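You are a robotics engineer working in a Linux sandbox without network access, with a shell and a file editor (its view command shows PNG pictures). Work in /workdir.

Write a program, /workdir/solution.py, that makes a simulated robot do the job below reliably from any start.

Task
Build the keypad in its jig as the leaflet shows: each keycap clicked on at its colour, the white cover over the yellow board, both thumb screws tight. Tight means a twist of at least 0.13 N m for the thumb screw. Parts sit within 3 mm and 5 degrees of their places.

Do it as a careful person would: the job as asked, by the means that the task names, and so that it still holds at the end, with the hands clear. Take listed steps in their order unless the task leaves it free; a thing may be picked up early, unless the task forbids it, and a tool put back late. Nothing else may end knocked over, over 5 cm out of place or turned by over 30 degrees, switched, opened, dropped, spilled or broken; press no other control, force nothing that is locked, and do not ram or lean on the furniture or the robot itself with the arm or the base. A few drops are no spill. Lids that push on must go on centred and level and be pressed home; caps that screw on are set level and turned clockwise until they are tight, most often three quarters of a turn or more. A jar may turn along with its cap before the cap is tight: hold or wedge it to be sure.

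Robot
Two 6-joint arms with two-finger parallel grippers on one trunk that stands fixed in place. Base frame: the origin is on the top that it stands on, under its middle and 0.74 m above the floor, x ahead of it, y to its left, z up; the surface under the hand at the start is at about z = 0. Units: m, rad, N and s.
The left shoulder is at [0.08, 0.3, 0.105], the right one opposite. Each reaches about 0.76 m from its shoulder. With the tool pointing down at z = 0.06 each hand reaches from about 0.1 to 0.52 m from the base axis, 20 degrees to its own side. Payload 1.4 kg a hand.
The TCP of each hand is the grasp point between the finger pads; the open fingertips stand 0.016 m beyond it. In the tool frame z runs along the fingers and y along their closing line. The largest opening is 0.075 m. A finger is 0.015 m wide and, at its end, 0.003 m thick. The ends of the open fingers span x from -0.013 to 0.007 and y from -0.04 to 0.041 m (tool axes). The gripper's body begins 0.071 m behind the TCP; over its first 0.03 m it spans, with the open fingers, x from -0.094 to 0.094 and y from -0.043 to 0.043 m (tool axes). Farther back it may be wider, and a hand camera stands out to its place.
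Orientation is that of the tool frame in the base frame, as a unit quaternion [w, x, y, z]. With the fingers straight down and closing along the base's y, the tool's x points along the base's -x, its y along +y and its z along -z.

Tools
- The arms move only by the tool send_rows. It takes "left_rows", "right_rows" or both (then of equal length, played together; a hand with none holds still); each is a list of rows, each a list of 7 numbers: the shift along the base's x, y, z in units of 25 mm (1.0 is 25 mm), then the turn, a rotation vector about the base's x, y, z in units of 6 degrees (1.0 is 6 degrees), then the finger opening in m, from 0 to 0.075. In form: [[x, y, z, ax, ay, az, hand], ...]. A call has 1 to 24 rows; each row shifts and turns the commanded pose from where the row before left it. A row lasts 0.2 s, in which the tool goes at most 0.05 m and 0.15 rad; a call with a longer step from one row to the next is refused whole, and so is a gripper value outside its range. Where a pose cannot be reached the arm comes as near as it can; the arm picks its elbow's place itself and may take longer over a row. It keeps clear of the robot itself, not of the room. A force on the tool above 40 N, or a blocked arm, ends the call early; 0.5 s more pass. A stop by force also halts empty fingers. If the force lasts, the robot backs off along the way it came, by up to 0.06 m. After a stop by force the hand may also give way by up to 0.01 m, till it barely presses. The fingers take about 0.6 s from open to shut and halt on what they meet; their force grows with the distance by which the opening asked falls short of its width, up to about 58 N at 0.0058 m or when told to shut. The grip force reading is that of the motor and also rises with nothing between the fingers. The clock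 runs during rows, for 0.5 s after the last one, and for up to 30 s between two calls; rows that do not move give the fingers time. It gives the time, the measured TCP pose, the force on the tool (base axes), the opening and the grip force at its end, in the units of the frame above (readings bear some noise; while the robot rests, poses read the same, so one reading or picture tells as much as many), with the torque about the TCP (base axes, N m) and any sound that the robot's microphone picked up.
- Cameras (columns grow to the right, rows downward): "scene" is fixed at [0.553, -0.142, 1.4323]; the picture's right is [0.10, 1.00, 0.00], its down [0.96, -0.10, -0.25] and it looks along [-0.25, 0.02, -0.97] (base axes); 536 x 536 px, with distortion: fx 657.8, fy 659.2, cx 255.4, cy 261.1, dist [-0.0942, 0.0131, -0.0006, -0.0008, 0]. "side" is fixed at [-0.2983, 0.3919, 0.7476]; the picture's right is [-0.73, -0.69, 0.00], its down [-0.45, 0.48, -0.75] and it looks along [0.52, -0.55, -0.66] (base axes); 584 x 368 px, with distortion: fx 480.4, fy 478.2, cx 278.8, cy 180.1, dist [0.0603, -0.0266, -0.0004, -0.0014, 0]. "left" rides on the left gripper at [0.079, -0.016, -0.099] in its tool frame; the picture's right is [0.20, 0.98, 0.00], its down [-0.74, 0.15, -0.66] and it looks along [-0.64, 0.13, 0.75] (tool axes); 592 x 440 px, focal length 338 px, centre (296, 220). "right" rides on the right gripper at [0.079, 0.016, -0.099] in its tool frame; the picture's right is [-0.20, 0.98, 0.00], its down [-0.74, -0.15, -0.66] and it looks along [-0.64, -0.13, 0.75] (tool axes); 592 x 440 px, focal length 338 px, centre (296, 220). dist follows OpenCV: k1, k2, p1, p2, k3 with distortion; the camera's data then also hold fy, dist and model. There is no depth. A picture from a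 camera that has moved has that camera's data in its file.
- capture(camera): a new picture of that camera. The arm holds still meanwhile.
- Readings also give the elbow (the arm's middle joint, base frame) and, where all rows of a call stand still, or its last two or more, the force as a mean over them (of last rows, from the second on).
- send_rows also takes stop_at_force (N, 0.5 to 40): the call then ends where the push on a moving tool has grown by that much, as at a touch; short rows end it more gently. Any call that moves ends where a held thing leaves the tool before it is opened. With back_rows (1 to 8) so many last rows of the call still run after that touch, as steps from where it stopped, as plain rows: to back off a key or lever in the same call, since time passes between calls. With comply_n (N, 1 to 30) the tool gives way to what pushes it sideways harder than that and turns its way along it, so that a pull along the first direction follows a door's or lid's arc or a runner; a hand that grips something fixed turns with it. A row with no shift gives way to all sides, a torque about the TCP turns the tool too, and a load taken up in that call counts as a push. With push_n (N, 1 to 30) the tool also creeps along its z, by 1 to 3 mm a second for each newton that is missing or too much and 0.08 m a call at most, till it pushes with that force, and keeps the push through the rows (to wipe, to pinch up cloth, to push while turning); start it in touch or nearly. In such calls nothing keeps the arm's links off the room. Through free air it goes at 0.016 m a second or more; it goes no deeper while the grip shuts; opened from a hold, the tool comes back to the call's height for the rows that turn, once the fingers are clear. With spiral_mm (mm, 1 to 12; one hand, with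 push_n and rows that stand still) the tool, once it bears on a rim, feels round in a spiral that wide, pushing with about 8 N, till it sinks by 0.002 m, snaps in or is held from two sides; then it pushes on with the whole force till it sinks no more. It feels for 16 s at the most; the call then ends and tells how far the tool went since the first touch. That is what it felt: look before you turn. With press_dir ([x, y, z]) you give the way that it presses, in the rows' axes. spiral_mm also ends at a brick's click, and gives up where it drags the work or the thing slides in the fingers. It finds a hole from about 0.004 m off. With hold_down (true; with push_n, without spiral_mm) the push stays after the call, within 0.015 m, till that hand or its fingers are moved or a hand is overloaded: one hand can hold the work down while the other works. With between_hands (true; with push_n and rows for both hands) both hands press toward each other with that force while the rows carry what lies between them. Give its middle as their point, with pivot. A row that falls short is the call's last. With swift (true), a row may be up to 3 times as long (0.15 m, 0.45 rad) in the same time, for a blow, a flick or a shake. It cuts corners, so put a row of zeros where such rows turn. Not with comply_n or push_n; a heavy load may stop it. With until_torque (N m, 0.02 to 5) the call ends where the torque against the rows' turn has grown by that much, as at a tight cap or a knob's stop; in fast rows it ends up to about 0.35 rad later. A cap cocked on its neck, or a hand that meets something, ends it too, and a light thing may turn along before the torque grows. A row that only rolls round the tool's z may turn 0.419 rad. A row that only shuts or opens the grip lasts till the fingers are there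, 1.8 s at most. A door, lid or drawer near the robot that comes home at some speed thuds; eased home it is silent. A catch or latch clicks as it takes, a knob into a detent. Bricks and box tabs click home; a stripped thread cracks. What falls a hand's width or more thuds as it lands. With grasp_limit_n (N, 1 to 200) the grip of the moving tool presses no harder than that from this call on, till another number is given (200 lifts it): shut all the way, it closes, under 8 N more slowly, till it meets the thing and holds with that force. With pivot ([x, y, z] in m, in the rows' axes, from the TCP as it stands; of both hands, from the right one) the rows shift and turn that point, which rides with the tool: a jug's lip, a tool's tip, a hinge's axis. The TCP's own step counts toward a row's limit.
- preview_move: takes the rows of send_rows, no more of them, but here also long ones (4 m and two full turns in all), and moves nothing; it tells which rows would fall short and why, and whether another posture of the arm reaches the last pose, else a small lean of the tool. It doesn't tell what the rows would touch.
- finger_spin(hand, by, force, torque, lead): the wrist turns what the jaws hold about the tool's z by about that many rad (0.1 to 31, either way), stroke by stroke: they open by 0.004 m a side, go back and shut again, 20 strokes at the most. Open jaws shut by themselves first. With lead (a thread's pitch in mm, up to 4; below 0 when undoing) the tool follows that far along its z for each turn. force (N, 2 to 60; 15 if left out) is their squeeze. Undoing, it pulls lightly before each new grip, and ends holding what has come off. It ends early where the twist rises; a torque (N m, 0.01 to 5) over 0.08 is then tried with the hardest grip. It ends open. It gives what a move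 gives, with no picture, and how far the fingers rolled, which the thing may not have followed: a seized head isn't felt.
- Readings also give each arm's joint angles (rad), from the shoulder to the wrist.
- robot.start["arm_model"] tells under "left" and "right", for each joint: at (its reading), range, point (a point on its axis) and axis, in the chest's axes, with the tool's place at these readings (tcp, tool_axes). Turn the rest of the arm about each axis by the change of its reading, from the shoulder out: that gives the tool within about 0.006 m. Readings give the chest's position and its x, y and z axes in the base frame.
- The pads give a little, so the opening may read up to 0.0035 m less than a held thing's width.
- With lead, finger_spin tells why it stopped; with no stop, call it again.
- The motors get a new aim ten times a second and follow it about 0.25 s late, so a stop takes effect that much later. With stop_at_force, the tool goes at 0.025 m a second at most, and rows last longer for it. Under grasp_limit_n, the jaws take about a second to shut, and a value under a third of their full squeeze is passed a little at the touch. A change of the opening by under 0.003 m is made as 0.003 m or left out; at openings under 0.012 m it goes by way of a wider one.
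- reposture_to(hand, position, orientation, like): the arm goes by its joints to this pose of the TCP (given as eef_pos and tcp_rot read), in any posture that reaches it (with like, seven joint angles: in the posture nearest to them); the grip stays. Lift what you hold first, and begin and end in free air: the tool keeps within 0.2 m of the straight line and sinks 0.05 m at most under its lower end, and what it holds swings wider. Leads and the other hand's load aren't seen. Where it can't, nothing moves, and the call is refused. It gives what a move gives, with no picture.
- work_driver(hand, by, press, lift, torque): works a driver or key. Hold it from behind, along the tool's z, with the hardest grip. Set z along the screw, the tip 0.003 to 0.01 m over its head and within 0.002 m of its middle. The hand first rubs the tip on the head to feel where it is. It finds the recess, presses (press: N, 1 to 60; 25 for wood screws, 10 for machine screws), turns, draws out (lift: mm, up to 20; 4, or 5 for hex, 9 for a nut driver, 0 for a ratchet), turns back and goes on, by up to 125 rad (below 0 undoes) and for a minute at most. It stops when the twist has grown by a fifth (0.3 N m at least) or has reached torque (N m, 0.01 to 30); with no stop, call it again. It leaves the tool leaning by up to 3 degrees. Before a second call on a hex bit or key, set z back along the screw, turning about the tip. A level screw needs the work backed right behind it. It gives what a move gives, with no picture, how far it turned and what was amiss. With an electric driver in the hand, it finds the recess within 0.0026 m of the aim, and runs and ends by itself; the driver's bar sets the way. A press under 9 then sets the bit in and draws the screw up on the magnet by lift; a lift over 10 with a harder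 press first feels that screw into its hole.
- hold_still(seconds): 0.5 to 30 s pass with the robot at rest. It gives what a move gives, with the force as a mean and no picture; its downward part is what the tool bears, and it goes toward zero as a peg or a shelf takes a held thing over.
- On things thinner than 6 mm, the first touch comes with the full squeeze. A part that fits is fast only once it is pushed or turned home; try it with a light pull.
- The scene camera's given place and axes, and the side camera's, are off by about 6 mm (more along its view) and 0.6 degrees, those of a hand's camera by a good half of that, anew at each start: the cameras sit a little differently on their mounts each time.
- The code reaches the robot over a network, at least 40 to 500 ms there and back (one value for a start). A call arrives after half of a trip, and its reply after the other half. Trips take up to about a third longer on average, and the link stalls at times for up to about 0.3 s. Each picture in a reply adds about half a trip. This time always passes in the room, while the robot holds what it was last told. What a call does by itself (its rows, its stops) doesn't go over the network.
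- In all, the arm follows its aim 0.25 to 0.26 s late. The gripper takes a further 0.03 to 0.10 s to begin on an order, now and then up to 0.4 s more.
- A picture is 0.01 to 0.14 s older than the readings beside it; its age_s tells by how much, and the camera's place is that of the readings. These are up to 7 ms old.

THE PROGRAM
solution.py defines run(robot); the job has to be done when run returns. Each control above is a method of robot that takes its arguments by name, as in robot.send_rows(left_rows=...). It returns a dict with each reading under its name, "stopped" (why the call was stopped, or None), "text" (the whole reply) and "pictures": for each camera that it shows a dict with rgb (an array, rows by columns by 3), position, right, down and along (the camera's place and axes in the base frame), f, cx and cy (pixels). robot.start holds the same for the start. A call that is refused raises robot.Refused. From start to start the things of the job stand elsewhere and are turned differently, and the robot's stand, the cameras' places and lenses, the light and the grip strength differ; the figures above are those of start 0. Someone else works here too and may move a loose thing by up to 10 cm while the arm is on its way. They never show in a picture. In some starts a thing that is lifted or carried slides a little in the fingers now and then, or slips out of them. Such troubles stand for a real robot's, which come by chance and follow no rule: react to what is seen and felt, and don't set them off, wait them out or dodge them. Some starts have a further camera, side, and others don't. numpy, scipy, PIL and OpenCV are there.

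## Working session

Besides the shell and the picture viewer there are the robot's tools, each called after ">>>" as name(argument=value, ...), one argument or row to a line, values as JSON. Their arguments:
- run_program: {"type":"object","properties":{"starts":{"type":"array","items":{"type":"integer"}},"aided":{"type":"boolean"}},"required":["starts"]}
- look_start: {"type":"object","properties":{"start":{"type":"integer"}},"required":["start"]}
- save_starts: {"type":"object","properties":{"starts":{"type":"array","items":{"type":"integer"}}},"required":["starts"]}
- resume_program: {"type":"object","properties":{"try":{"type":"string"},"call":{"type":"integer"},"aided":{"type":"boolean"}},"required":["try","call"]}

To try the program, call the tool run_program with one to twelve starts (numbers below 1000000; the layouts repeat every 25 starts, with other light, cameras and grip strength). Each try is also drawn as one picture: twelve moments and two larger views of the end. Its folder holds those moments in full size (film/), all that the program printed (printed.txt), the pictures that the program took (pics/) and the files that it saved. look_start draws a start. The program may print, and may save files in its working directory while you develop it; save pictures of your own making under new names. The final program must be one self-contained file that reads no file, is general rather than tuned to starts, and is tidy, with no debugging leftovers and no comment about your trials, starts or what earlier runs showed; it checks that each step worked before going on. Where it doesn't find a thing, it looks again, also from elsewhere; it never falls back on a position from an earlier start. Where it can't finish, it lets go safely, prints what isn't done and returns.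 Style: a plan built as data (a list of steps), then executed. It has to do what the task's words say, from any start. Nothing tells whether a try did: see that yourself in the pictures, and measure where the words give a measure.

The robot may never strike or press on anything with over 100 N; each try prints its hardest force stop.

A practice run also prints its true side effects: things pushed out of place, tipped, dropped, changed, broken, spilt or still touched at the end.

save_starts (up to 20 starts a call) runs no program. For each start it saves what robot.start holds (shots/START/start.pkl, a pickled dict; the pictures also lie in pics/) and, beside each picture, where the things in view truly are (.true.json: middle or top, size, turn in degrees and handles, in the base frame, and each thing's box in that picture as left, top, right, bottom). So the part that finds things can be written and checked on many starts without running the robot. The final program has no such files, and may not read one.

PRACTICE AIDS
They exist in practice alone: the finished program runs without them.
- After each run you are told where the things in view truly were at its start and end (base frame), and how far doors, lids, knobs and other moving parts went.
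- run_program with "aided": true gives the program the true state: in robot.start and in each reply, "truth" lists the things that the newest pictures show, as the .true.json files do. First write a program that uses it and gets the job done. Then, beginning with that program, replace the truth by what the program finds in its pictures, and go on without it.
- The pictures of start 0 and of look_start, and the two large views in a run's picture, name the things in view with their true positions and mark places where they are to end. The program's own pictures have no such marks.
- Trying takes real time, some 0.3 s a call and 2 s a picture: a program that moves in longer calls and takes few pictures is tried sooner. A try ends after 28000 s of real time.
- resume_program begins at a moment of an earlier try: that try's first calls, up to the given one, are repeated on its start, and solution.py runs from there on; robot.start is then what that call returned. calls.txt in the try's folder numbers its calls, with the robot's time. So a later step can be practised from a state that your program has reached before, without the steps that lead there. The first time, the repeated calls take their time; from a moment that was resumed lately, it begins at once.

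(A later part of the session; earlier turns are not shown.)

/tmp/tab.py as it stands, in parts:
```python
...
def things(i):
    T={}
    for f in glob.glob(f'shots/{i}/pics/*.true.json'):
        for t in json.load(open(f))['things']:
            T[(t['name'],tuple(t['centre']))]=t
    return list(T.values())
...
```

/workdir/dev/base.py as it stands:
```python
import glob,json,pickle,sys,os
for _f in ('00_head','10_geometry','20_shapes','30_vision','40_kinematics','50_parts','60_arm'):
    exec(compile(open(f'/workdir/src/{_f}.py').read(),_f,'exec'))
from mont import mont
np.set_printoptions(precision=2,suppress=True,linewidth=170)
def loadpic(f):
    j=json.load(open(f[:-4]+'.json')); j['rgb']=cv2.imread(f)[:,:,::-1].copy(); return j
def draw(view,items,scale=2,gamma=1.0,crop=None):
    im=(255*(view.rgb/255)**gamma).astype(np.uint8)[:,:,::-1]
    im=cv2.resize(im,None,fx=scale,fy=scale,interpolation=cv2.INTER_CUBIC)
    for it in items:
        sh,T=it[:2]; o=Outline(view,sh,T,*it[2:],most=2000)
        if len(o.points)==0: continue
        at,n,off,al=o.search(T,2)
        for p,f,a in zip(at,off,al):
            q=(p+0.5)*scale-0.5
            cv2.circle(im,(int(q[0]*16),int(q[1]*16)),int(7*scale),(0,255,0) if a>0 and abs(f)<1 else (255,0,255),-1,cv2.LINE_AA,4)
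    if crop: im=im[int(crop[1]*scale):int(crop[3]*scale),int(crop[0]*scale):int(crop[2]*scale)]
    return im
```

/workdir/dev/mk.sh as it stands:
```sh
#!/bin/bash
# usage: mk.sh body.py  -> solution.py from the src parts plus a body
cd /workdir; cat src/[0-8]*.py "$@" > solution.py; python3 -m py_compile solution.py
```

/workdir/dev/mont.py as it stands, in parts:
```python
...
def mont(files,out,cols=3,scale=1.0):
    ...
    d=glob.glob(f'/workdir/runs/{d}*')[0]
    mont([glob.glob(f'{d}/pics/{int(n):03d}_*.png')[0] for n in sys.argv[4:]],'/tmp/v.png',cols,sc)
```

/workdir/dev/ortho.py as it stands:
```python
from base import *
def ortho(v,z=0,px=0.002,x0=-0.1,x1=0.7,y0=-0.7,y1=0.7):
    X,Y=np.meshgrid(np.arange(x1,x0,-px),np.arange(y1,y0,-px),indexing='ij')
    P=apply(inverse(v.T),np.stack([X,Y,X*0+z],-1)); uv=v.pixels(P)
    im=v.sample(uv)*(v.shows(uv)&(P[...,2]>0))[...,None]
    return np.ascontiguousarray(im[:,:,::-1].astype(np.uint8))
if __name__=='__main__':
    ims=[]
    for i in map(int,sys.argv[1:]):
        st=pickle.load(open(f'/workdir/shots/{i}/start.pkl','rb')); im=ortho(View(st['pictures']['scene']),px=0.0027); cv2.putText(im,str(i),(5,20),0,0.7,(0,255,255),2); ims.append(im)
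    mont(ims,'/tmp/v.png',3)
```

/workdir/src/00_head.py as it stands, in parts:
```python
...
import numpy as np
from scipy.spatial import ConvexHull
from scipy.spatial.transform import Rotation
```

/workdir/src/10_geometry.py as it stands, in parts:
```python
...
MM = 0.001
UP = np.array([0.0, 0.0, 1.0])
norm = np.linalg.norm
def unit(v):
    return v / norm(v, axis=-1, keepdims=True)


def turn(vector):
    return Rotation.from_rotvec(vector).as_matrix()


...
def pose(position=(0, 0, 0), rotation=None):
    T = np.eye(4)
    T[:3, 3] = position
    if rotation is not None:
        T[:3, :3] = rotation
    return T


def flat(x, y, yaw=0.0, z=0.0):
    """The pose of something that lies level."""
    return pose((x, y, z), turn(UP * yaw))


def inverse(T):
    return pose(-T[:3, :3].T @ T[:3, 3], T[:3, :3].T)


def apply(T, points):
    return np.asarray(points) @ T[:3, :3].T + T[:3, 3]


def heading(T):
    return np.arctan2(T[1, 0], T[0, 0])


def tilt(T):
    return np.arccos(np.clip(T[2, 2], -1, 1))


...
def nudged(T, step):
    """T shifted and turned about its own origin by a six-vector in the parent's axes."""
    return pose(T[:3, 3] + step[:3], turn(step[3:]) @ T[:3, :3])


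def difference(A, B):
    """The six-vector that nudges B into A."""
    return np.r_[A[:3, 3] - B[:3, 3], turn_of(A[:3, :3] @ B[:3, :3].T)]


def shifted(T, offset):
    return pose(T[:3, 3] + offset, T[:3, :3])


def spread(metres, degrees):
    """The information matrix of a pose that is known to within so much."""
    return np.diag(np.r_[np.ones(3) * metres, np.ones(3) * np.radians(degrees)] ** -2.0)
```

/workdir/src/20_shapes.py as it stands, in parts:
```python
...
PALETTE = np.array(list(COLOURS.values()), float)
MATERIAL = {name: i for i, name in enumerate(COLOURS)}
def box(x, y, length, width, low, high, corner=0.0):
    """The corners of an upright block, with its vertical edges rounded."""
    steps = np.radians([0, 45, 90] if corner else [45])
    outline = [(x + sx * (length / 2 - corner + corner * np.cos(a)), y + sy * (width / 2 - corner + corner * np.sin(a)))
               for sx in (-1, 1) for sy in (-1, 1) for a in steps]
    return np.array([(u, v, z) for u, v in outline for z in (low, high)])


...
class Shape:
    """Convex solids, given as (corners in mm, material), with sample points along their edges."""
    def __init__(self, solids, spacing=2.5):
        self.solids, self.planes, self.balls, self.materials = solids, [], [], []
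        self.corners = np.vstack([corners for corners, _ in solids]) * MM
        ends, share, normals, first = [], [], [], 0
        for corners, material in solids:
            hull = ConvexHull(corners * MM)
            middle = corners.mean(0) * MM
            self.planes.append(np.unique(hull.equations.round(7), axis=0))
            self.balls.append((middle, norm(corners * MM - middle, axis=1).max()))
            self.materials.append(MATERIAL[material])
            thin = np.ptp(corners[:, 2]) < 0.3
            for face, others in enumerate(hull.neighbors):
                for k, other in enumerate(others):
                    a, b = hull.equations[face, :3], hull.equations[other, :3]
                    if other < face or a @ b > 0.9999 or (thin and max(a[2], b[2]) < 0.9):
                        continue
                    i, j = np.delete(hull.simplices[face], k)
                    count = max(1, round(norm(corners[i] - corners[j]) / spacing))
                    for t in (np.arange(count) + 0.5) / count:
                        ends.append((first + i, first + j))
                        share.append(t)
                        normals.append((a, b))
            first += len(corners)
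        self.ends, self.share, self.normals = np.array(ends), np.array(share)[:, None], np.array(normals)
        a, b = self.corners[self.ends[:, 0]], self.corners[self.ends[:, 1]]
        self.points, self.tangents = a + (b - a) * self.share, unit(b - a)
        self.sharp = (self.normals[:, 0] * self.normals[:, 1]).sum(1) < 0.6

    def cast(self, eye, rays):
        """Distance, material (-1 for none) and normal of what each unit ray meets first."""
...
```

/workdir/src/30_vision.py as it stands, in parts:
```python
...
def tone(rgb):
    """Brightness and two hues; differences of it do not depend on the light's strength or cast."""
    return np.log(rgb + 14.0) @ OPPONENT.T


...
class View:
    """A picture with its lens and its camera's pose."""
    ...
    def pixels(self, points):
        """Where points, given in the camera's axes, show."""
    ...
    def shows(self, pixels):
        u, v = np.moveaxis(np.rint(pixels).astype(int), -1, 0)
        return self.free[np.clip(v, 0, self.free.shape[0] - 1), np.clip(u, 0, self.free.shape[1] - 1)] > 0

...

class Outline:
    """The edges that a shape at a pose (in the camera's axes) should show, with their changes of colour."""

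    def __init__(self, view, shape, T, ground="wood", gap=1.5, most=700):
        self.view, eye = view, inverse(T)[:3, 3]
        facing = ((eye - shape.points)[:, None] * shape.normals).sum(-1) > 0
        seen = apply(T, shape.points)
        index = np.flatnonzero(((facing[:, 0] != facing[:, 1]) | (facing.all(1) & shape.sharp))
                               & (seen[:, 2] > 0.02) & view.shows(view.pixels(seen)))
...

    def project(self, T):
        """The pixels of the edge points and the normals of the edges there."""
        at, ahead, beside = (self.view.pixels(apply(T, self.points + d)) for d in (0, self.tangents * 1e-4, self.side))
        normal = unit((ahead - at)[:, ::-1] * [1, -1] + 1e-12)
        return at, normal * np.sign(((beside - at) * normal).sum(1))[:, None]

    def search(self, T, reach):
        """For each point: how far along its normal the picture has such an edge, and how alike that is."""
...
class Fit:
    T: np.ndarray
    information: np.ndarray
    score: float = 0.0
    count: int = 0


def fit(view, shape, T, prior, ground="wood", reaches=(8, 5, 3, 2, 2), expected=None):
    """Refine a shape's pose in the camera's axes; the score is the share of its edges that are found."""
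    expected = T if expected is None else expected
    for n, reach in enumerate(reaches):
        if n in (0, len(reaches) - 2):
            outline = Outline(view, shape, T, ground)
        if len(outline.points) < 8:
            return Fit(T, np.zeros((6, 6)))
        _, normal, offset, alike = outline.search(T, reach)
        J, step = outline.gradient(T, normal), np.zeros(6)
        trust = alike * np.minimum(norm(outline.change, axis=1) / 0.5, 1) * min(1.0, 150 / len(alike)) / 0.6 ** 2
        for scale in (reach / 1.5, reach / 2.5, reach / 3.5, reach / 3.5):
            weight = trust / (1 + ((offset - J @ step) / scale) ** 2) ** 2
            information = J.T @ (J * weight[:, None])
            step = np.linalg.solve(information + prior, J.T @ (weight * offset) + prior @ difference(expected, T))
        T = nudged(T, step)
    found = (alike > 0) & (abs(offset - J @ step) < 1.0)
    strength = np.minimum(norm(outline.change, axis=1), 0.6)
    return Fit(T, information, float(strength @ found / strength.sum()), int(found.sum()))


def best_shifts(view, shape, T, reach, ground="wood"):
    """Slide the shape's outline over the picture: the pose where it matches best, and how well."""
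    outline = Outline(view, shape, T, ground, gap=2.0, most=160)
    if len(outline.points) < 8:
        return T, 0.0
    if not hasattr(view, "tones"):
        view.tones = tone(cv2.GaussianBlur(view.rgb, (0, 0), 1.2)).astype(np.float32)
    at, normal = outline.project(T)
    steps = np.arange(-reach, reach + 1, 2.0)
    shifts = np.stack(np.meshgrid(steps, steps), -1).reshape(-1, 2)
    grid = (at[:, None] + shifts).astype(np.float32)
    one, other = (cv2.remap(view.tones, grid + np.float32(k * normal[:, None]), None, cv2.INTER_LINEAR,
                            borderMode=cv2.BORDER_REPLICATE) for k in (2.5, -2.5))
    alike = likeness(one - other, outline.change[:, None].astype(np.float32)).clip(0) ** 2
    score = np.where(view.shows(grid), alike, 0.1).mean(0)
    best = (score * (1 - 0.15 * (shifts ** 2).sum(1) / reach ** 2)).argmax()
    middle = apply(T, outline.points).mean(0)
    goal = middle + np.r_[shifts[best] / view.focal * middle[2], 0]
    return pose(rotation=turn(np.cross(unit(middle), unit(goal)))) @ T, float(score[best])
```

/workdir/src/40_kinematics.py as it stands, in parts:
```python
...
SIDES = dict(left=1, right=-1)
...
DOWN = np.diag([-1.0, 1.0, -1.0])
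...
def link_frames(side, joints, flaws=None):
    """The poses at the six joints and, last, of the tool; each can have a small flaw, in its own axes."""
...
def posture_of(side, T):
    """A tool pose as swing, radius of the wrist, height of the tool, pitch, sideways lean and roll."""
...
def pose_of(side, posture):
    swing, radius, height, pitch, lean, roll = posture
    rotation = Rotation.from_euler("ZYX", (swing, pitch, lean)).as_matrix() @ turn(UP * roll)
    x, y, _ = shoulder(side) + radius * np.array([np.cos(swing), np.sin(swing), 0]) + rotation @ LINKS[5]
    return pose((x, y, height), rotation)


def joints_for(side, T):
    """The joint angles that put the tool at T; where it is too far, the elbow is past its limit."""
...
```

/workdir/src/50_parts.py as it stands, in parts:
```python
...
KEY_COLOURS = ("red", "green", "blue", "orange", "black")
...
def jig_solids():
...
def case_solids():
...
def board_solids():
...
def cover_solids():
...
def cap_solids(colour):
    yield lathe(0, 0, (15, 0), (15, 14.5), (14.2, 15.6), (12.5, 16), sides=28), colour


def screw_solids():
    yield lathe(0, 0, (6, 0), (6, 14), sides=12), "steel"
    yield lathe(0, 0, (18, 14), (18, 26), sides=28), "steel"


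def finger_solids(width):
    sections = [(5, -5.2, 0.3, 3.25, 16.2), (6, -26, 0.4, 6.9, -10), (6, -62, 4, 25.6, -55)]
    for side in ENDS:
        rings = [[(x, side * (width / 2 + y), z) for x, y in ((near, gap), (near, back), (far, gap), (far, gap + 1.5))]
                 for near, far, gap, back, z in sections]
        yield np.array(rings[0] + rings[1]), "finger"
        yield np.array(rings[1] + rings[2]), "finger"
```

View /tmp/v.png

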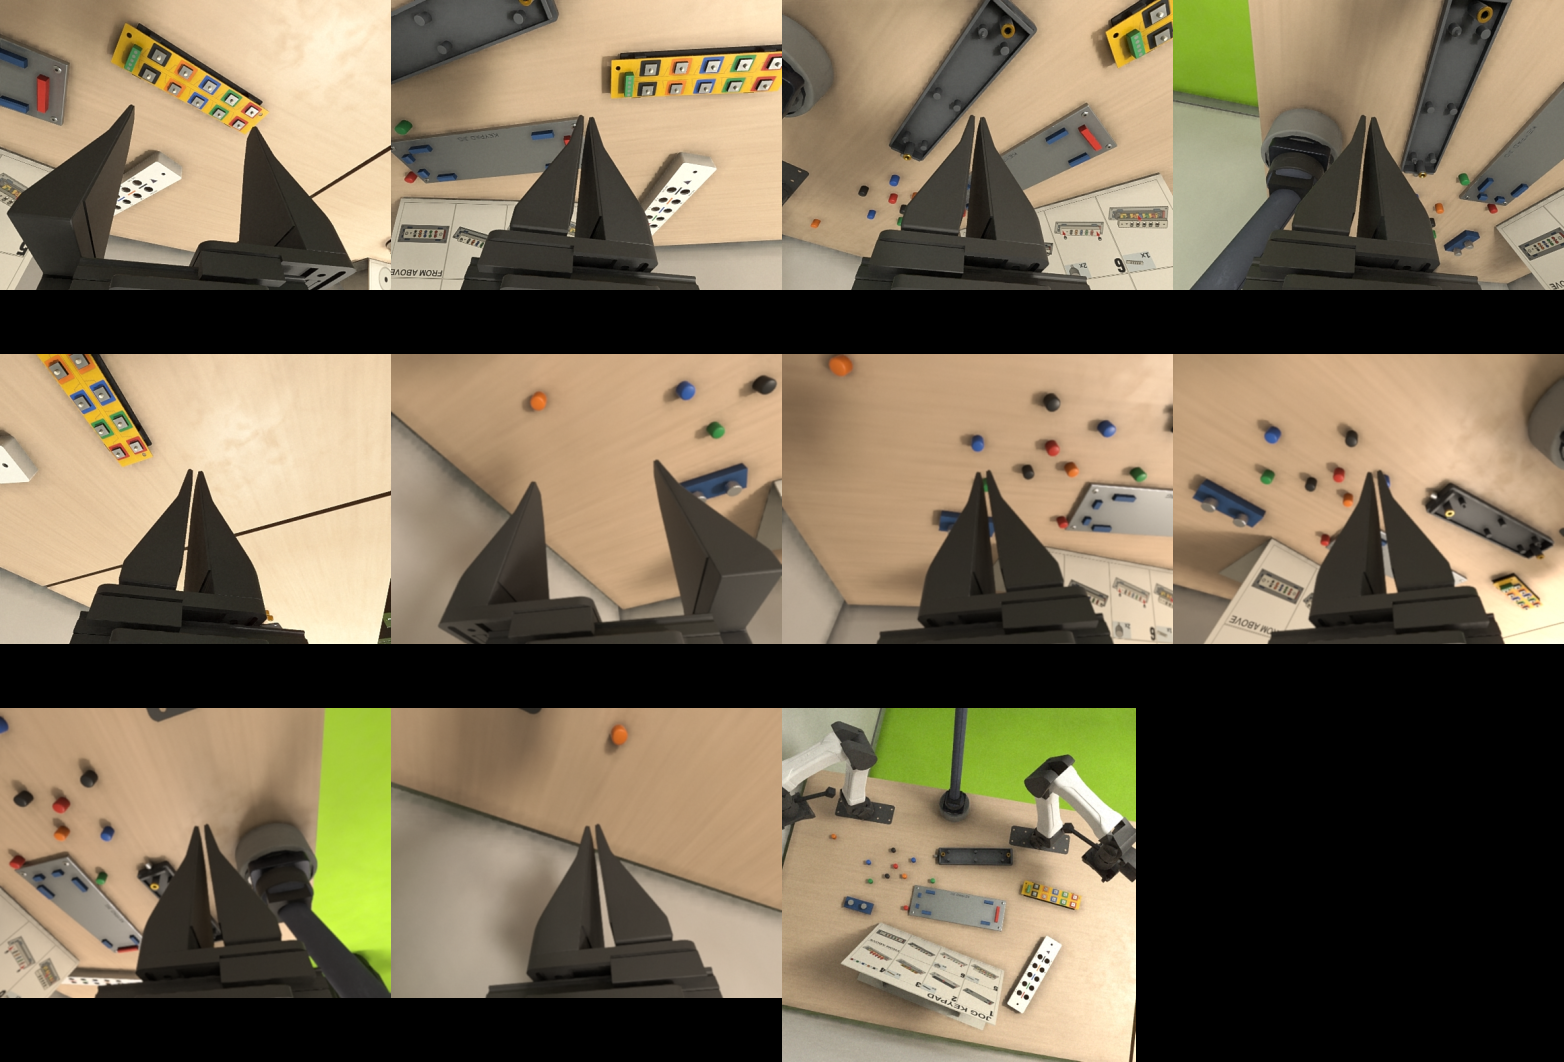

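```bash
cd /workdir && python3 - <<'E'
import re
s=open('src/30_vision.py').read()
old=s[s.index('class Outline:'):s.index('    def project(self, T):')]
new='''def render(scene, rays):
    """Depth and tone along rays, in a scene of (shape, pose in the camera's axes) on the table."""
    depth, colour = np.full(len(rays), np.inf), np.tile(PALETTE[MATERIAL["wood"]], (len(rays), 1))
    for shape, T in scene:
        near = np.flatnonzero(norm(np.cross(rays, T[:3, 3]), axis=1) <= shape.radius)
        if len(near):
            far, material, normal = shape.cast(inverse(T)[:3, 3], rays[near] @ T[:3, :3])
            first = far < depth[near]
            depth[near[first]] = far[first]
            colour[near[first]] = PALETTE[material[first]] * (0.62 + 0.38 * normal[first, 2:].clip(0))
    return depth, tone(colour)


class Outline:
    """The edges that a shape at a pose (in the camera's axes) should show, with their changes of colour."""

    def __init__(self, view, shape, T, others=(), gap=1.5, most=600):
        self.view, eye = view, inverse(T)[:3, 3]
        facing = ((eye - shape.points)[:, None] * shape.normals).sum(-1) > 0
        seen = apply(T, shape.points)
        index = np.flatnonzero(((facing[:, 0] != facing[:, 1]) | (facing.all(1) & shape.sharp))
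                               & (seen[:, 2] > 0.02) & view.shows(view.pixels(seen)))
        index = index[np.random.default_rng(0).permutation(len(index))[:3 * most]]
        rays, far = unit(seen[index]), norm(seen[index], axis=1)
        across = np.cross(rays, shape.tangents[index] @ T[:3, :3].T)
        side = across / (norm(across, axis=1, keepdims=True) + 1e-9) * gap / view.focal[0]
        depth, tones = render([(shape, T), *others], np.vstack([rays, unit(rays + side), unit(rays - side)]))
        (own, *beside), (_, one, other) = np.split(depth, 3), np.split(tones, 3)
        keep = np.flatnonzero((own > far - 0.0004) & (np.minimum(*beside) > far - 0.012)
                              & (norm(one - other, axis=1) > 0.12) & (norm(across, axis=1) > 0.25))[:most]
        self.index, self.change = index[keep], (one - other)[keep]
        self.points, self.tangents = shape.points[self.index], shape.tangents[self.index]
        self.side = (side * far[:, None])[keep] @ T[:3, :3]

'''
s=s.replace(old,new).replace('prior, ground="wood", reaches','prior, others=(), reaches').replace('Outline(view, shape, T, ground)','Outline(view, shape, T, others)').replace('reach, ground="wood"):','reach, others=()):').replace('Outline(view, shape, T, ground, gap','Outline(view, shape, T, others, gap')
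s=s.replace('''    count: int = 0
''','''    count: int = 0
''')
open('src/30_vision.py','w').write(s)
s=open('src/20_shapes.py').read()
s=s.replace('''        self.solids, self.planes, self.balls, self.materials = solids, [], [], []
        self.corners = np.vstack([corners for corners, _ in solids]) * MM
''','''        solids = self.solids = list(solids)
        self.planes, self.balls, self.materials = [], [], []
        self.corners = np.vstack([corners for corners, _ in solids]) * MM
        self.radius = norm(self.corners, axis=1).max()
''')
open('src/20_shapes.py','w').write(s)
s=open('src/10_geometry.py').read()
s=s[:s.index('def spread(')]+'''def doubt(across, up, tilting, turning):
    """The standard deviations of a pose, from mm and degrees."""
    return np.r_[np.array([across, across, up]) * MM, np.radians([tilting, tilting, turning])]


def both(rotation):
    """A rotation that acts on six-vectors."""
    return np.kron(np.eye(2), rotation)


def lever(offset):
    """What a nudge of a body does at a point of it that lies so far away."""
    matrix = np.eye(6)
    matrix[:3, 3:] = np.cross(offset, np.eye(3))
    return matrix


'''
open('src/10_geometry.py','w').write(s)
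s=open('src/00_head.py').read()
open('src/00_head.py','w').write(s.replace('from scipy.spatial import','from scipy.linalg import block_diag\nfrom scipy.spatial import'))
E
cat >> src/50_parts.py <<'E'


@dataclass(eq=False)
class Kind:
    name: str
    shape: Shape
    width: float = 0.0
    round: bool = False


JIG = Kind("jig", Shape(jig_solids()))
CASE = Kind("case", Shape(case_solids()), 0.056)
BOARD = Kind("board", Shape(board_solids()), 0.046)
COVER = Kind("cover", Shape(cover_solids()), 0.056)
SCREW = Kind("screw", Shape(screw_solids(), 1.0), 0.018, True)
CAPS = {colour: Kind(colour + " cap", Shape(cap_solids(colour), 1.0), 0.015, True) for colour in KEY_COLOURS}


E
echo >> src/40_kinematics.py; echo >> src/40_kinematics.py
cat > src/60_arm.py <<'E'
# ---------------------------------------------------------------- the cameras and the arms

STICTION = np.array([2.0, 3.5, 4.0, 4.5, 6.0, 7.0]) * 0.001
OPEN = 0.075


class FixedCamera:
    """A camera on a stand, whose true pose is a little off the given one."""

    def __init__(self, robot, name):
        self.robot, self.name, self.error = robot, name, np.zeros((1, 6))
        self.given, self.mount, self.doubt = View(robot.start["pictures"][name]).T, np.eye(4), doubt(6, 10, 0.6, 0.6)

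    def frames(self, joints):
        return [self.given @ nudged(np.eye(4), self.error[0])]

    def correct(self, step):
        self.error += step.reshape(-1, 6)

    def capture(self):
        view = View(self.robot.capture(camera=self.name)["pictures"][self.name])
        view.eye, view.joints = self, None
        return view


class Arm:
    """One arm. Its poses are true ones: the readings, corrected by the flaws that the pictures reveal."""

    # Flaws at the base, at five joints, at the tool, and a last one that wanders as the arm moves.
    doubt = (np.array([(7, 7, 5, 1.1, 1.1, 1.6)] + [(0.3, 0.3, 0.3, 0.3, 1.5, 0.3)] * 3 + [
        (0.3, 0.3, 0.3, 1.5, 0.3, 0.3), (0.3, 0.3, 0.3, 0.3, 0.3, 1.5), (0.7, 0.7, 0.7, 0.25, 0.25, 0.25),
        (0.7, 0.7, 0.7, 0.2, 0.2, 0.2)]) * doubt(1, 1, 1, 1)).ravel()

    def __init__(self, robot, side):
        self.robot, self.side, self.error, self.held = robot, side, np.zeros((8, 6)), None
        self.note(robot.start)
        self.aim, self.opening, self.last_seen = self.joints.copy(), min(self.width, OPEN), self.joints
        self.mount = inverse(self.reading) @ View(robot.start["pictures"][side]).T

    def note(self, reply):
        w, *xyz = reply[self.side + "_tcp_rot"]
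        self.reading = pose(reply[self.side + "_eef_pos"], Rotation.from_quat([*xyz, w]).as_matrix())
        self.joints = joints_for(self.side, self.reading)
        self.width, self.force = reply[self.side + "_width"], np.array(reply[self.side + "_ft_force"])
        self.reply = reply

    def frames(self, joints):
        flaws = [pose(shift, rotation) for shift, rotation in zip(self.error[:, :3], turn(self.error[:, 3:]))]
        frames = link_frames(self.side, joints, flaws)
        return frames + [frames[-1] @ flaws[-1]]

    def correct(self, step):
        self.error += step.reshape(-1, 6)

    @property
    def T(self):
        return self.frames(self.joints)[-1]

    def joints_at(self, T):
        """The joint readings at which the tool truly is at T."""
        nominal = T
        for _ in range(4):
            joints = joints_for(self.side, nominal)
            nominal = nudged(link_frames(self.side, joints)[-1], difference(T, self.frames(joints)[-1]))
        return joints_for(self.side, nominal)

    def calibrate(self, picture):
        """Find from the open fingers where the camera truly sits; tells how well they matched."""
        view, fingers, given = View(picture), Shape(finger_solids(self.width / MM), 1.0), inverse(self.mount)
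        view.free[300:] = 0
        rough = pose(best_shifts(view, fingers, given, 30)[0][:3, 3], given[:3, :3])
        found = fit(view, fingers, rough, np.diag(doubt(5, 5, 0.25, 0.25) ** -2), (), (12, 10, 8, 6, 4, 3, 2), given)
        if found.score > 0.7:
            self.mount = inverse(found.T)
        return found.score

    def capture(self):
        return self.view_of(self.robot.capture(camera=self.side)["pictures"][self.side])

    def view_of(self, picture):
        """The picture as a view in which the hand itself is masked."""
        view = View(picture)
        view.eye, view.joints, hand = self, self.joints, np.zeros_like(view.free)
        solids = [corners for corners, _ in finger_solids(self.width / MM)] + [box(-40, 0, 100, 150, -90, -51)]
        for corners in solids:
            outline = cv2.convexHull(view.pixels(apply(inverse(self.mount), corners * MM)).round().astype(np.int32))
            cv2.fillConvexPoly(hand, outline, 1)
        view.free[cv2.dilate(hand, np.ones((7, 7), np.uint8)) > 0] = 0
        return view

    def play(self, poses, still=1, **options):
        """Send the commanded pose through these nominal poses; tells why it stopped early, if it did."""
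        last, rows = link_frames(self.side, self.aim)[-1], []
        for T in poses:
            step = difference(T, last)
            rows.append([*(step[:3] / 0.025), *(np.degrees(step[3:]) / 6), self.opening])
            last = T
        rows += [[0.0] * 6 + [self.opening]] * still
        for first in range(0, len(rows), 24):
            self.note(self.robot.send_rows(**{self.side + "_rows": rows[first:first + 24]}, **options))
            if self.reply["stopped"]:
                self.aim = self.joints
                return self.reply["stopped"]
        self.aim = joints_for(self.side, last)

    def command(self, joints):
        """What to command so that friction leaves the joints there."""
        way, lag = joints - self.joints, self.aim - self.joints
        sign = np.sign(way)
        needed = np.where(abs(way) > 0.02, STICTION, np.clip(sign * lag, 0.6 * STICTION, 2 * STICTION))
        return np.where(abs(way) > 0.25 * STICTION, joints + sign * needed, self.aim + way)

    def move(self, T, speed=1.0, straight=True, **options):
        """Go to T through free air."""
        before = self.joints
        start, goal = (link_frames(self.side, q)[-1] for q in (self.aim, self.command(self.joints_at(T))))
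        stopped = self.play(path(self.side, start, goal, speed, straight), **options)
        moved = self.joints - before
        bias = (self.aim - self.joints - STICTION * np.sign(moved)) * (abs(moved) > 0.015)
        self.aim = self.aim - bias + np.clip(0.7 * bias, -STICTION, STICTION)
        return stopped

    def settle(self, T, points=((0, 0, 0.016),), within=0.0006, tries=3):
        """Correct until these points of the tool are where T puts them."""
        for _ in range(tries):
            if norm(apply(self.T, points) - apply(T, points), axis=1).max() < within:
                break
            self.move(T)


def path(side, start, goal, speed=1.0, straight=True):
    """Poses from start to goal, a row apart, easing in and out: on a line, or swinging with the arm."""
    step, a, b = difference(goal, start), posture_of(side, start), posture_of(side, goal)

    def at(share):
        return nudged(start, step * share) if straight else pose_of(side, a + (b - a) * share)

    probes = [at(share) for share in np.linspace(0, 1, 7)]
    pieces = np.array([difference(B, A) for A, B in zip(probes, probes[1:])])
    rows = 6 * max(norm(pieces[:, :3], axis=1).max() / 0.045, norm(pieces[:, 3:], axis=1).max() / 0.14) / speed
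    pace = np.ones(max(1, int(np.ceil(rows))) + (rows > 1))
    pace[[0, -1]] = 0.5
    return [at(share) for share in np.cumsum(pace) / pace.sum()]


E
cat > src/70_world.py <<'E'
# ---------------------------------------------------------------- what is known of the table

class Thing:
    """A part: at pose T on the table, or at pose grip in the tool frame of its holder."""

    def __init__(self, kind, T, doubt):
        self.kind, self.T, self.doubt, self.holder, self.grip = kind, T, doubt, None, None

    def correct(self, step):
        self.T = nudged(self.T, step)

    @property
    def place(self):
        return self.holder.T @ self.grip if self.holder else self.T


class World:
    """One Kalman filter over the flaws of the arms and cameras and the poses of the things."""

    def __init__(self, eyes):
        self.cov, self.slots, self.things = np.zeros((0, 0)), {}, []
        for eye in eyes:
            self.enrol(eye)

    def enrol(self, member):
        self.slots[member] = np.arange(len(member.doubt)) + len(self.cov)
        self.cov = block_diag(self.cov, np.diag(member.doubt ** 2))

    def add(self, kind, T, doubt):
        thing = Thing(kind, T, doubt)
        self.enrol(thing)
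        self.things.append(thing)
        return thing

    def fade(self, slots, share, doubt):
        """Keep only a share of what was learnt about these states, and add doubt."""
        self.cov[slots] *= share
        self.cov[:, slots] *= share
        self.cov[slots, slots] += doubt ** 2

    def relocate(self, thing, T, doubt):
        thing.T = T
        self.fade(self.slots[thing], 0.0, doubt)

    def loosen(self, thing, doubt):
        self.fade(self.slots[thing], 1.0, doubt)

    def camera(self, view):
        return view.eye.frames(view.joints)[-1] @ view.eye.mount

    def scene(self, view, without=None):
        """The things as shapes in the camera's axes."""
        into = inverse(self.camera(view))
        return [(thing.kind.shape, inverse(view.eye.mount) @ thing.grip if thing.holder is view.eye else into @ thing.place)
                for thing in self.things if thing is not without]

    def wander(self, view):
        arm = view.eye
        if view.joints is not None and view.joints is not arm.last_seen:
            share = np.exp(-0.05 - norm(view.joints - arm.last_seen) / 0.4)
            arm.error[-1] *= share
            self.fade(self.slots[arm][-6:], share, arm.doubt[-6:] * np.sqrt(1 - share ** 2))
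            arm.last_seen = view.joints

    def match(self, view, thing, T, cov):
        """Fit the thing near pose T in the camera's axes, where cov tells how far off that may be."""
        shape, others, scale = thing.kind.shape, self.scene(view, thing), view.focal[0] / max(norm(T[:3, 3]), 0.1)
        sideways = np.eye(3) - np.outer(unit(T[:3, 3]), unit(T[:3, 3]))
        slide = np.sqrt(np.linalg.eigvalsh(sideways @ cov[:3, :3] @ sideways)[-1])
        reach = 2.5 * scale * np.hypot(slide, 0.5 * shape.radius * np.sqrt(np.trace(cov[3:, 3:])))
        rough = best_shifts(view, shape, T, int(min(reach, 50)), others)[0] if reach > 9 else T
        reaches = (8, 5, 3, 2, 2) if reach > 5 else (5, 3, 2, 2)
        found = fit(view, shape, rough, np.linalg.inv(cov), others, reaches, T)
        step = difference(found.T, T)
        if step @ np.linalg.solve(cov, step) > 36 or found.count < 12:
            found.score = 0.0
        return found

    def observe(self, view, thing, least=0.5):
        """Correct all beliefs by where the view shows the thing, if it does; gives the fit."""
        self.wander(view)
        camera = self.camera(view)
        T, H = inverse(camera) @ thing.T, np.zeros((6, len(self.cov)))
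        H[:, self.slots[thing]] = np.eye(6)
        H[:, self.slots[view.eye]] = -np.hstack([lever(thing.T[:3, 3] - F[:3, 3]) @ both(F[:3, :3])
                                                 for F in view.eye.frames(view.joints)])
        H = both(camera[:3, :3].T) @ H
        pixel = norm(T[:3, 3]) / view.focal[0]
        blur = 0.5 * pixel / thing.kind.shape.radius
        noise = block_diag(np.eye(3) * (0.0001 + 0.3 * pixel) ** 2 + np.outer(T[:3, 3], T[:3, 3]) * blur ** 2,
                           np.eye(3) * (0.0015 + blur) ** 2)
        link = self.cov @ H.T
        cov = H @ link + noise
        found = self.match(view, thing, T, cov)
        if found.score >= least:
            step = link @ np.linalg.solve(cov, difference(found.T, T))
            for member, slots in self.slots.items():
                member.correct(step[slots])
            self.cov -= link @ found.information @ np.linalg.solve(np.eye(6) + cov @ found.information, link.T)
            self.cov = (self.cov + self.cov.T) / 2
        return found

    def observe_held(self, view, thing, slip, least=0.5):
        """Correct the grip by where the view shows the held thing; slip is its doubt in the tool's axes."""
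        into = inverse(view.eye.mount)
        axes = both(into[:3, :3]) @ lever(thing.grip[:3, 3] - (0, 0, 0.012)) * slip
        found = self.match(view, thing, into @ thing.grip, axes @ axes.T)
        if found.score >= least:
            thing.grip = view.eye.mount @ found.T
        return found


E
sed -i "s/'60_arm')/'60_arm','70_world')/" dev/base.py
cat > dev/debug.py <<'E'
# ---- dev only
import pickle as _pk, time as _time, os as _os
np.set_printoptions(precision=1,suppress=True,linewidth=200)
DBG=dict(n=0,calls=0)
def fmt(T): return f'[{T[0,3]*1e3:.1f} {T[1,3]*1e3:.1f} {T[2,3]*1e3:.1f} yaw {np.degrees(heading(T)):.1f} tilt {np.degrees(tilt(T)):.1f}]'
def six(d): return f'{d[:3]*1e3}{np.degrees(d[3:])}'
def dbg_draw(view,shape,T,others,label):
    if not hasattr(view,'dbg'):
        view.dbg=cv2.resize((255*(view.rgb/255)**0.8).astype(np.uint8)[:,:,::-1],None,fx=2,fy=2,interpolation=cv2.INTER_CUBIC); view.lines=0
    o=Outline(view,shape,T,others,most=1500)
    if len(o.points):
        at,n,off,al=o.search(T,2)
        for p,f,a in zip(at,off,al):
            q=(p+0.5)*2-0.5; cv2.circle(view.dbg,(int(q[0]*16),int(q[1]*16)),14,(0,255,0) if a>0 and abs(f)<1 else (255,0,255),-1,cv2.LINE_AA,4)
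    view.lines+=1; cv2.putText(view.dbg,label,(5,26*view.lines),0,0.8,(0,0,255),2)
    _os.makedirs('dbg',exist_ok=True); cv2.imwrite(f'dbg/{getattr(view,"n",0):03d}.jpg',view.dbg)
_match=World.match
def _m(self,view,thing,T,cov):
    f=_match(self,view,thing,T,cov)
    if not DBG.get('quiet'): dbg_draw(view,thing.kind.shape,f.T,self.scene(view,thing),f'{getattr(view,"n",0)} {thing.kind.name} {f.score:.2f} {f.count}')
    return f
World.match=_m
for _c in (Arm,FixedCamera):
    def _wrap(f):
        def g(self):
            v=f(self); v.n=DBG['calls']; return v
        return g
    _c.capture=_wrap(_c.capture)
class Spy:
    def __init__(s,r): s.r=r; s.start=r.start; s.Refused=r.Refused; s.truth=r.start.get('truth')
    def __getattr__(s,k):
        def f(**kw):
            o=getattr(s.r,k)(**kw); DBG['calls']+=1; s.truth=o.get('truth',s.truth); s.last=o
            if k!='capture':
                extra={x:o[x] for x in o if not x.startswith(('left_','right_','chest','left joints','right joints')) and x not in('clock','text','truth','pictures') and o[x] is not None}
                if extra: print('   call',DBG['calls'],k,extra)
            return o
        return f
E
cat > dev/dm.py <<'E'
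# dm.py RUN cols scale [crop x0,y0,x1,y1] nums -> /tmp/v.png from dbg/
import sys,glob,cv2; from mont import mont
d=sorted(glob.glob(f'/workdir/runs/{sys.argv[1]}*'))[0]; a=sys.argv[4:]; c=None
if ',' in a[0]: c=[2*int(x) for x in a.pop(0).split(',')]
ims=[]
for n in a:
    i=cv2.imread(f'{d}/dbg/{int(n):03d}.jpg')
    if i is None: i=cv2.resize(cv2.imread(glob.glob(f'{d}/pics/{int(n):03d}_*.png')[0]),None,fx=2,fy=2,interpolation=cv2.INTER_CUBIC)
    if c: i=i[c[1]:c[3],c[0]:c[2]].copy()
    cv2.putText(i,n,(5,i.shape[0]-8),0,0.9,(0,255,255),2); ims.append(i)
mont(ims,'/tmp/v.png',int(sys.argv[2]),float(sys.argv[3])/2)
E
cat > /tmp/ex.py <<'E'
def tool(x,y,z,yaw,lean=0.0):
    "fingertips at x,y,z; camera looks along yaw"
    return pose((x,y,z),turn(UP*yaw)@turn([0,-lean,0])@DOWN)@pose((0,0,-0.016))
class X:
    def __init__(s,robot,init):
        s.r=Spy(robot); s.arms={h:Arm(s.r,h) for h in SIDES}; s.w=World(s.arms.values()); s.t={}
        for h,a in s.arms.items(): print('calib',a.calibrate(robot.start['pictures'][h]))
        for n,(k,x,y,yaw,z,sd) in init.items(): s.t[n]=s.w.add(k,flat(x*MM,y*MM,np.radians(yaw),z*MM),doubt(sd,0.2,0.05,0.01 if k.round else sd/3))
    def look(s,a,*names,least=0.45):
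        v=a.capture(); out=[]
        for n in names:
            t=s.t[n]
            if t.holder: f=s.w.observe_held(v,t,np.r_[1.5*MM,0.5*MM,1.5*MM,np.radians([0.7,2,0.7])],least); out.append(f'{n} held {f.score:.2f} {fmt(t.place)}')
            else: f=s.w.observe(v,t,least); out.append(f'{n} {f.score:.2f} {fmt(t.T)}')
        print(v.n,*out)
    def pick(s,a,n,G,also=(),extra=0.014,**kw):
        t=s.t[n]; a.opening=min(OPEN,t.kind.width+extra)
        a.move(shifted(t.T@G,UP*0.07),straight=False); s.look(a,n,*also)
        a.move(shifted(t.T@G,UP*0.03)); s.look(a,n,*also)
        a.move(t.T@G,0.3); a.settle(t.T@G); s.look(a,n,*also); a.settle(t.T@G,within=0.001)
        print('  at grasp',six(difference(a.T,t.T@G)),a.force)
        a.opening=0.0; a.play([],still=2,**kw); t.holder,t.grip=a,inverse(a.T)@t.T; a.held=t
        print('  width',a.width,a.reply[a.side+'_gripper_force'],a.force); s.look(a,n)
        a.move(shifted(a.T,UP*0.05),0.4); s.look(a,n); print('  grip',six(difference(t.grip,inverse(G))),a.width)
    def hover(s,a,n,goal,h,also,settle=True):
        t=s.t[n]; T=lambda:shifted(goal()@inverse(t.grip),UP*h)
        a.move(T(),0.5)
        if settle: a.settle(T(),apply(t.grip,[(x,0,0) for x in ((0,) if t.kind.round else (-0.09,0.09))]),0.0007)
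        s.look(a,*also,n); print('  off',six(difference(t.place,goal())),'F',a.force)
    def press(s,a,n,goal,steps,also=()):
        t=s.t[n]
        for d in steps:
            S=link_frames(a.side,a.aim)[-1]; a.play(path(a.side,S,shifted(S,-UP*d*MM),0.05),still=2)
            print('  press',d,six(difference(t.place,goal())),'F',a.force,'cmd',(link_frames(a.side,a.aim)[-1]-a.reading)[:3,3]*1e3)
        s.look(a,*also,n); print('  off',six(difference(t.place,goal())))
    def release(s,a,n,extra=0.012):
        t=s.t[n]; P=t.place; a.opening=min(OPEN,t.kind.width+extra); a.play([],still=2); t.holder=a.held=None
        s.w.relocate(t,P,doubt(1.5,1.5,0.1 if t.kind.round else 1,0.01 if t.kind.round else 1)); a.move(shifted(a.T,UP*0.05),0.4); s.look(a,n)
E
cat > /tmp/body.py <<'E'
def run(robot):
    x=X(robot,dict(jig=(JIG,332,72,-90,0,15),case=(CASE,157,98.4,-81,0,2),board=(BOARD,242,360,-96,13,1),cover=(COVER,499,341,158,0,1),g=(CAPS['green'],262,-25,0,0,1)))
    a,b=x.arms['left'],x.arms['right']; t=x.t
    b.move(pose_of('right',(-0.9,0.19,0.15,np.pi,0,0)),straight=False)
    for az,names in((15,['board','cover']),(-20,['board','jig','case']),(-55,['case','jig'])):
        a.move(pose_of('left',(np.radians(az),0.22,0.14,np.pi,0,0)),straight=False); x.look(a,*names)
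    G=tool(0,0,0.003,0)
    x.pick(a,'case',G,['jig'],0.019)
    goal=lambda:t['jig'].T@pose((0,0,0.008))
    a.move(shifted(goal()@inverse(t['case'].grip),[-0.03,0,0.06]),straight=False); x.look(a,'jig','case')
    x.hover(a,'case',goal,0.025,['jig']); x.hover(a,'case',goal,0.012,['jig'])
    x.press(a,'case',goal,[6,6,2,2,2],['jig']); x.release(a,'case',0.019)
    print('case in jig',six(difference(inverse(t['jig'].T)@t['case'].T,np.eye(4))))
    a.move(shifted(a.T,[-0.03,0.03,0.03])); x.look(a,'jig','case')
    G=tool(0,0,-0.003,0)
    x.pick(a,'board',G,[],0.019)
    goal=lambda:t['case'].T@pose((0,0,0.0147))
    a.move(shifted(goal()@inverse(t['board'].grip),[-0.03,0,0.05]),straight=False); x.look(a,'jig','case','board')
    x.hover(a,'board',goal,0.025,['jig','case']); x.hover(a,'board',goal,0.012,['jig','case'])
    x.press(a,'board',goal,[4,4,2,2,2],['jig','case']); x.release(a,'board',0.012)
    x.look(a,'jig','case','board')
    print('board in case',six(difference(inverse(t['case'].T)@t['board'].T,np.eye(4))))
E
dev/mk.sh dev/debug.py /tmp/ex.py /tmp/body.py; python3 - <<'E'
import sys; sys.path.insert(0,'/workdir/dev')
from ortho import *
st=pickle.load(open('/workdir/shots/2/start.pkl','rb')); v=View(st['pictures']['scene'])
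best=max((best_shifts(v,JIG.shape,inverse(v.T)@flat(0.335,0.07,np.radians(a)),20) for a in(-93,-90,-87)),key=lambda r:r[1]); print(v.T@best[0],best[1])
print(lever(np.array([1.,2,3]))@[0,0,0,.1,.2,-.4],np.cross([.1,.2,-.4],[1,2,3]))
E
```

```text
[[-0.    1.   -0.    0.34]
 [-1.   -0.   -0.01  0.09]
 [-0.01  0.    1.   -0.  ]
 [ 0.    0.    0.    1.  ]] 0.5633933544158936
[ 1.4 -0.7  0.   0.1  0.2 -0.4] [ 1.4 -0.7  0. ]
```

```bash
cd /workdir && sed -i 's/jig=(JIG,332,72,/jig=(JIG,338,90,/' /tmp/body.py && dev/mk.sh dev/debug.py /tmp/ex.py /tmp/body.py
```

```text
(no output)
```

>>> run_program(
  starts=[2],
  aided=true,
)

```text
start 2: the program ran to its end; ended at 106 s after 81 calls; force stops 0; side effects: none; picture: runs/011_start2/film.png
truly, at the start (base frame, m): grey keypad case middle [0.158, 0.092, 0.016], turned -81.0 degrees; yellow keypad board middle [0.242, 0.36, 0.019], turned -96.0 degrees; white keypad cover middle [0.499, 0.341, 0.011], turned 158.0 degrees; red keycap middle [0.235, -0.154, 0.008], turned -179.0 degrees; red keycap middle [0.365, -0.093, 0.008], turned -102.0 degrees; green keycap middle [0.262, -0.025, 0.008], turned -97.0 degrees; green keycap middle [0.299, -0.225, 0.008], turned -15.0 degrees; blue keycap middle [0.238, -0.245, 0.008], turned -120.0 degrees; blue keycap middle [0.205, -0.1, 0.008], turned -179.0 degrees; orange keycap middle [0.263, -0.118, 0.008], turned -115.0 degrees; orange keycap middle [0.171, -0.381, 0.008], turned -149.0 degrees; black keycap middle [0.273, -0.174, 0.008], turned -167.0 degrees; black keycap middle [0.183, -0.173, 0.008], turned -75.0 degrees; thumb screw middle [0.386, -0.223, 0.017], turned -96.0 degrees; thumb screw middle [0.382, -0.267, 0.017],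 turned -96.0 degrees; screw block middle [0.384, -0.245, 0.007], turned -96.0 degrees
truly, at the end (base frame, m): grey keypad case middle [0.334, 0.064, 0.024], turned -90.0 degrees; yellow keypad board middle [0.334, 0.07, 0.032], turned -90.0 degrees; white keypad cover middle [0.499, 0.341, 0.011], turned 158.0 degrees; red keycap middle [0.235, -0.154, 0.008], turned -179.0 degrees; red keycap middle [0.365, -0.093, 0.008], turned -102.0 degrees; green keycap middle [0.262, -0.025, 0.008], turned -97.0 degrees; green keycap middle [0.299, -0.225, 0.008], turned -15.0 degrees; blue keycap middle [0.238, -0.245, 0.008], turned -120.0 degrees; blue keycap middle [0.205, -0.1, 0.008], turned -179.0 degrees; orange keycap middle [0.263, -0.118, 0.008], turned -115.0 degrees; orange keycap middle [0.171, -0.381, 0.008], turned -149.0 degrees; black keycap middle [0.273, -0.174, 0.008], turned -167.0 degrees; black keycap middle [0.183, -0.173, 0.008], turned -75.0 degrees; thumb screw middle [0.386, -0.223, 0.017], turned -96.0 degrees; thumb screw middle [0.382, -0.267, 0.017], turned -96.0 degrees; leaflet middle [0.559, 0.024, 0.133], turned -101.0 degrees
 0.2 -1.   1.2] cmd [ 0.7  1.4 -1.3]
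  press 6 [-0.2  0.6  4.3][ 0.4 -0.2 -0. ] F [ 0.2 -2.3  7.6] cmd [ 0.7  0.7 -3.4]
  press 2 [-0.2  0.7  4. ][ 0.3 -0.3 -0. ] F [ 2.3 -3.9 12.6] cmd [ 0.7  0.6 -5.1]
  press 2 [-0.1  0.4  0.1][ 0.1 -0.2 -0. ] F [-2.  -0.3  7. ] cmd [ 0.6  0.8 -3.1]
  press 2 [-0.1  0.5 -0.3][ 0.2 -0.1 -0. ] F [-0.4 -1.4 10.1] cmd [ 0.6  0.8 -4.8]
40 jig 1.00 [335.4 69.4 -0.0 yaw -90.1 tilt 0.0] case held 0.57 [334.9 69.4 8.5 yaw -90.0 tilt 0.1]
  off [-0.6 -0.   0.5][-0.1 -0.1  0. ]
43 case 0.54 [334.8 69.4 8.9 yaw -90.0 tilt 0.4]
case in jig [-0.  -0.6  9. ][ 0.4 -0.1  0.1]
45 jig 0.98 [335.4 69.3 -0.0 yaw -90.1 tilt 0.0] case 0.55 [334.7 69.7 9.0 yaw -90.0 tilt 0.6]
47 board 0.72 [242.4 360.5 13.0 yaw -96.0 tilt 0.0]
49 board 0.77 [242.4 360.5 13.0 yaw -96.0 tilt 0.0]
54 board 0.76 [242.4 360.5 13.0 yaw -96.0 tilt 0.0]
  at grasp [-0.2  0.8 -0.5][0.  0.1 0.2] [-1.3 -0.8 -0.7]
  width 0.0449 50.8 [-0.8 -0.2  0. ]
57 board held 0.79 [243.1 361.2 13.0 yaw -96.0 tilt 0.2]
59 board held 0.79 [245.2 361.3 64.5 yaw -96.0 tilt 0.3]
  grip [-0.2 -0.1 -0. ][ 0.  -0.2  0. ] 0.0449
61 jig 0.92 [335.5 69.2 -0.0 yaw -90.1 tilt 0.0] case 0.50 [334.7 69.6 8.8 yaw -90.0 tilt 0.6] board held 0.81 [307.5 68.5 73.2 yaw -90.7 tilt 0.5]
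66 jig 1.00 [335.5 69.2 -0.0 yaw -90.1 tilt 0.0] case 1.00 [334.8 69.7 8.8 yaw -90.0 tilt 0.6] board held 0.81 [334.2 71.2 47.4 yaw -90.2 tilt 0.5]
  off [-0.4  1.5 23.9][ 0.3  0.5 -0.1] F [ 0.8 -0.3 -0.6]
71 jig 0.97 [335.4 69.2 -0.0 yaw -90.1 tilt 0.0] case 0.68 [334.8 69.7 8.8 yaw -90.0 tilt 0.6] board held 0.79 [334.5 70.1 34.2 yaw -89.9 tilt 0.6]
  off [-0.2  0.4 10.7][ 0.1 -0.1  0.1] F [-0.4 -0.3 -2.3]
  press 4 [-0.7  1.2  9.3][0.2 0.  0. ] F [-0.5 -0.4  0.5] cmd [ 1.6 -0.6  0.1]
  press 4 [-0.6  0.2  5.8][ 0.1 -0.2 -0.1] F [ 0.2 -0.5  0.1] cmd [ 1.6  0.4 -0.4]
  press 2 [-0.4  0.2  4.8][ 0.1 -0.2 -0.1] F [0.2 0.7 0.3] cmd [ 1.4  0.4 -1.4]
  press 2 [-0.4  0.4  3.2][ 0.1 -0.2 -0.1] F [0.8 0.8 2.3] cmd [ 1.4  0.2 -1.8]
  press 2 [-0.5  0.2  2.8][ 0.1 -0.2 -0.1] F [0.  0.3 5.2] cmd [ 1.5  0.4 -3.4]
77 jig 1.00 [335.5 69.2 -0.0 yaw -90.1 tilt 0.0] case 0.70 [334.8 69.7 8.7 yaw -90.1 tilt 0.5] board held 0.77 [334.3 70.0 26.9 yaw -90.1 tilt 0.8]
  off [-0.4  0.3  3.5][-0.2 -0.3 -0. ]
80 board 0.72 [334.8 70.2 26.6 yaw -90.0 tilt 1.0]
81 jig 0.95 [335.4 69.2 -0.0 yaw -90.1 tilt 0.0] case 0.87 [334.7 69.9 8.7 yaw -90.1 tilt 0.6] board 0.72 [334.4 69.8 26.5 yaw -90.0 tilt 0.9]
board in case [-0.  -0.1 17.8][ 0.2 -0.5  0.1]
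```

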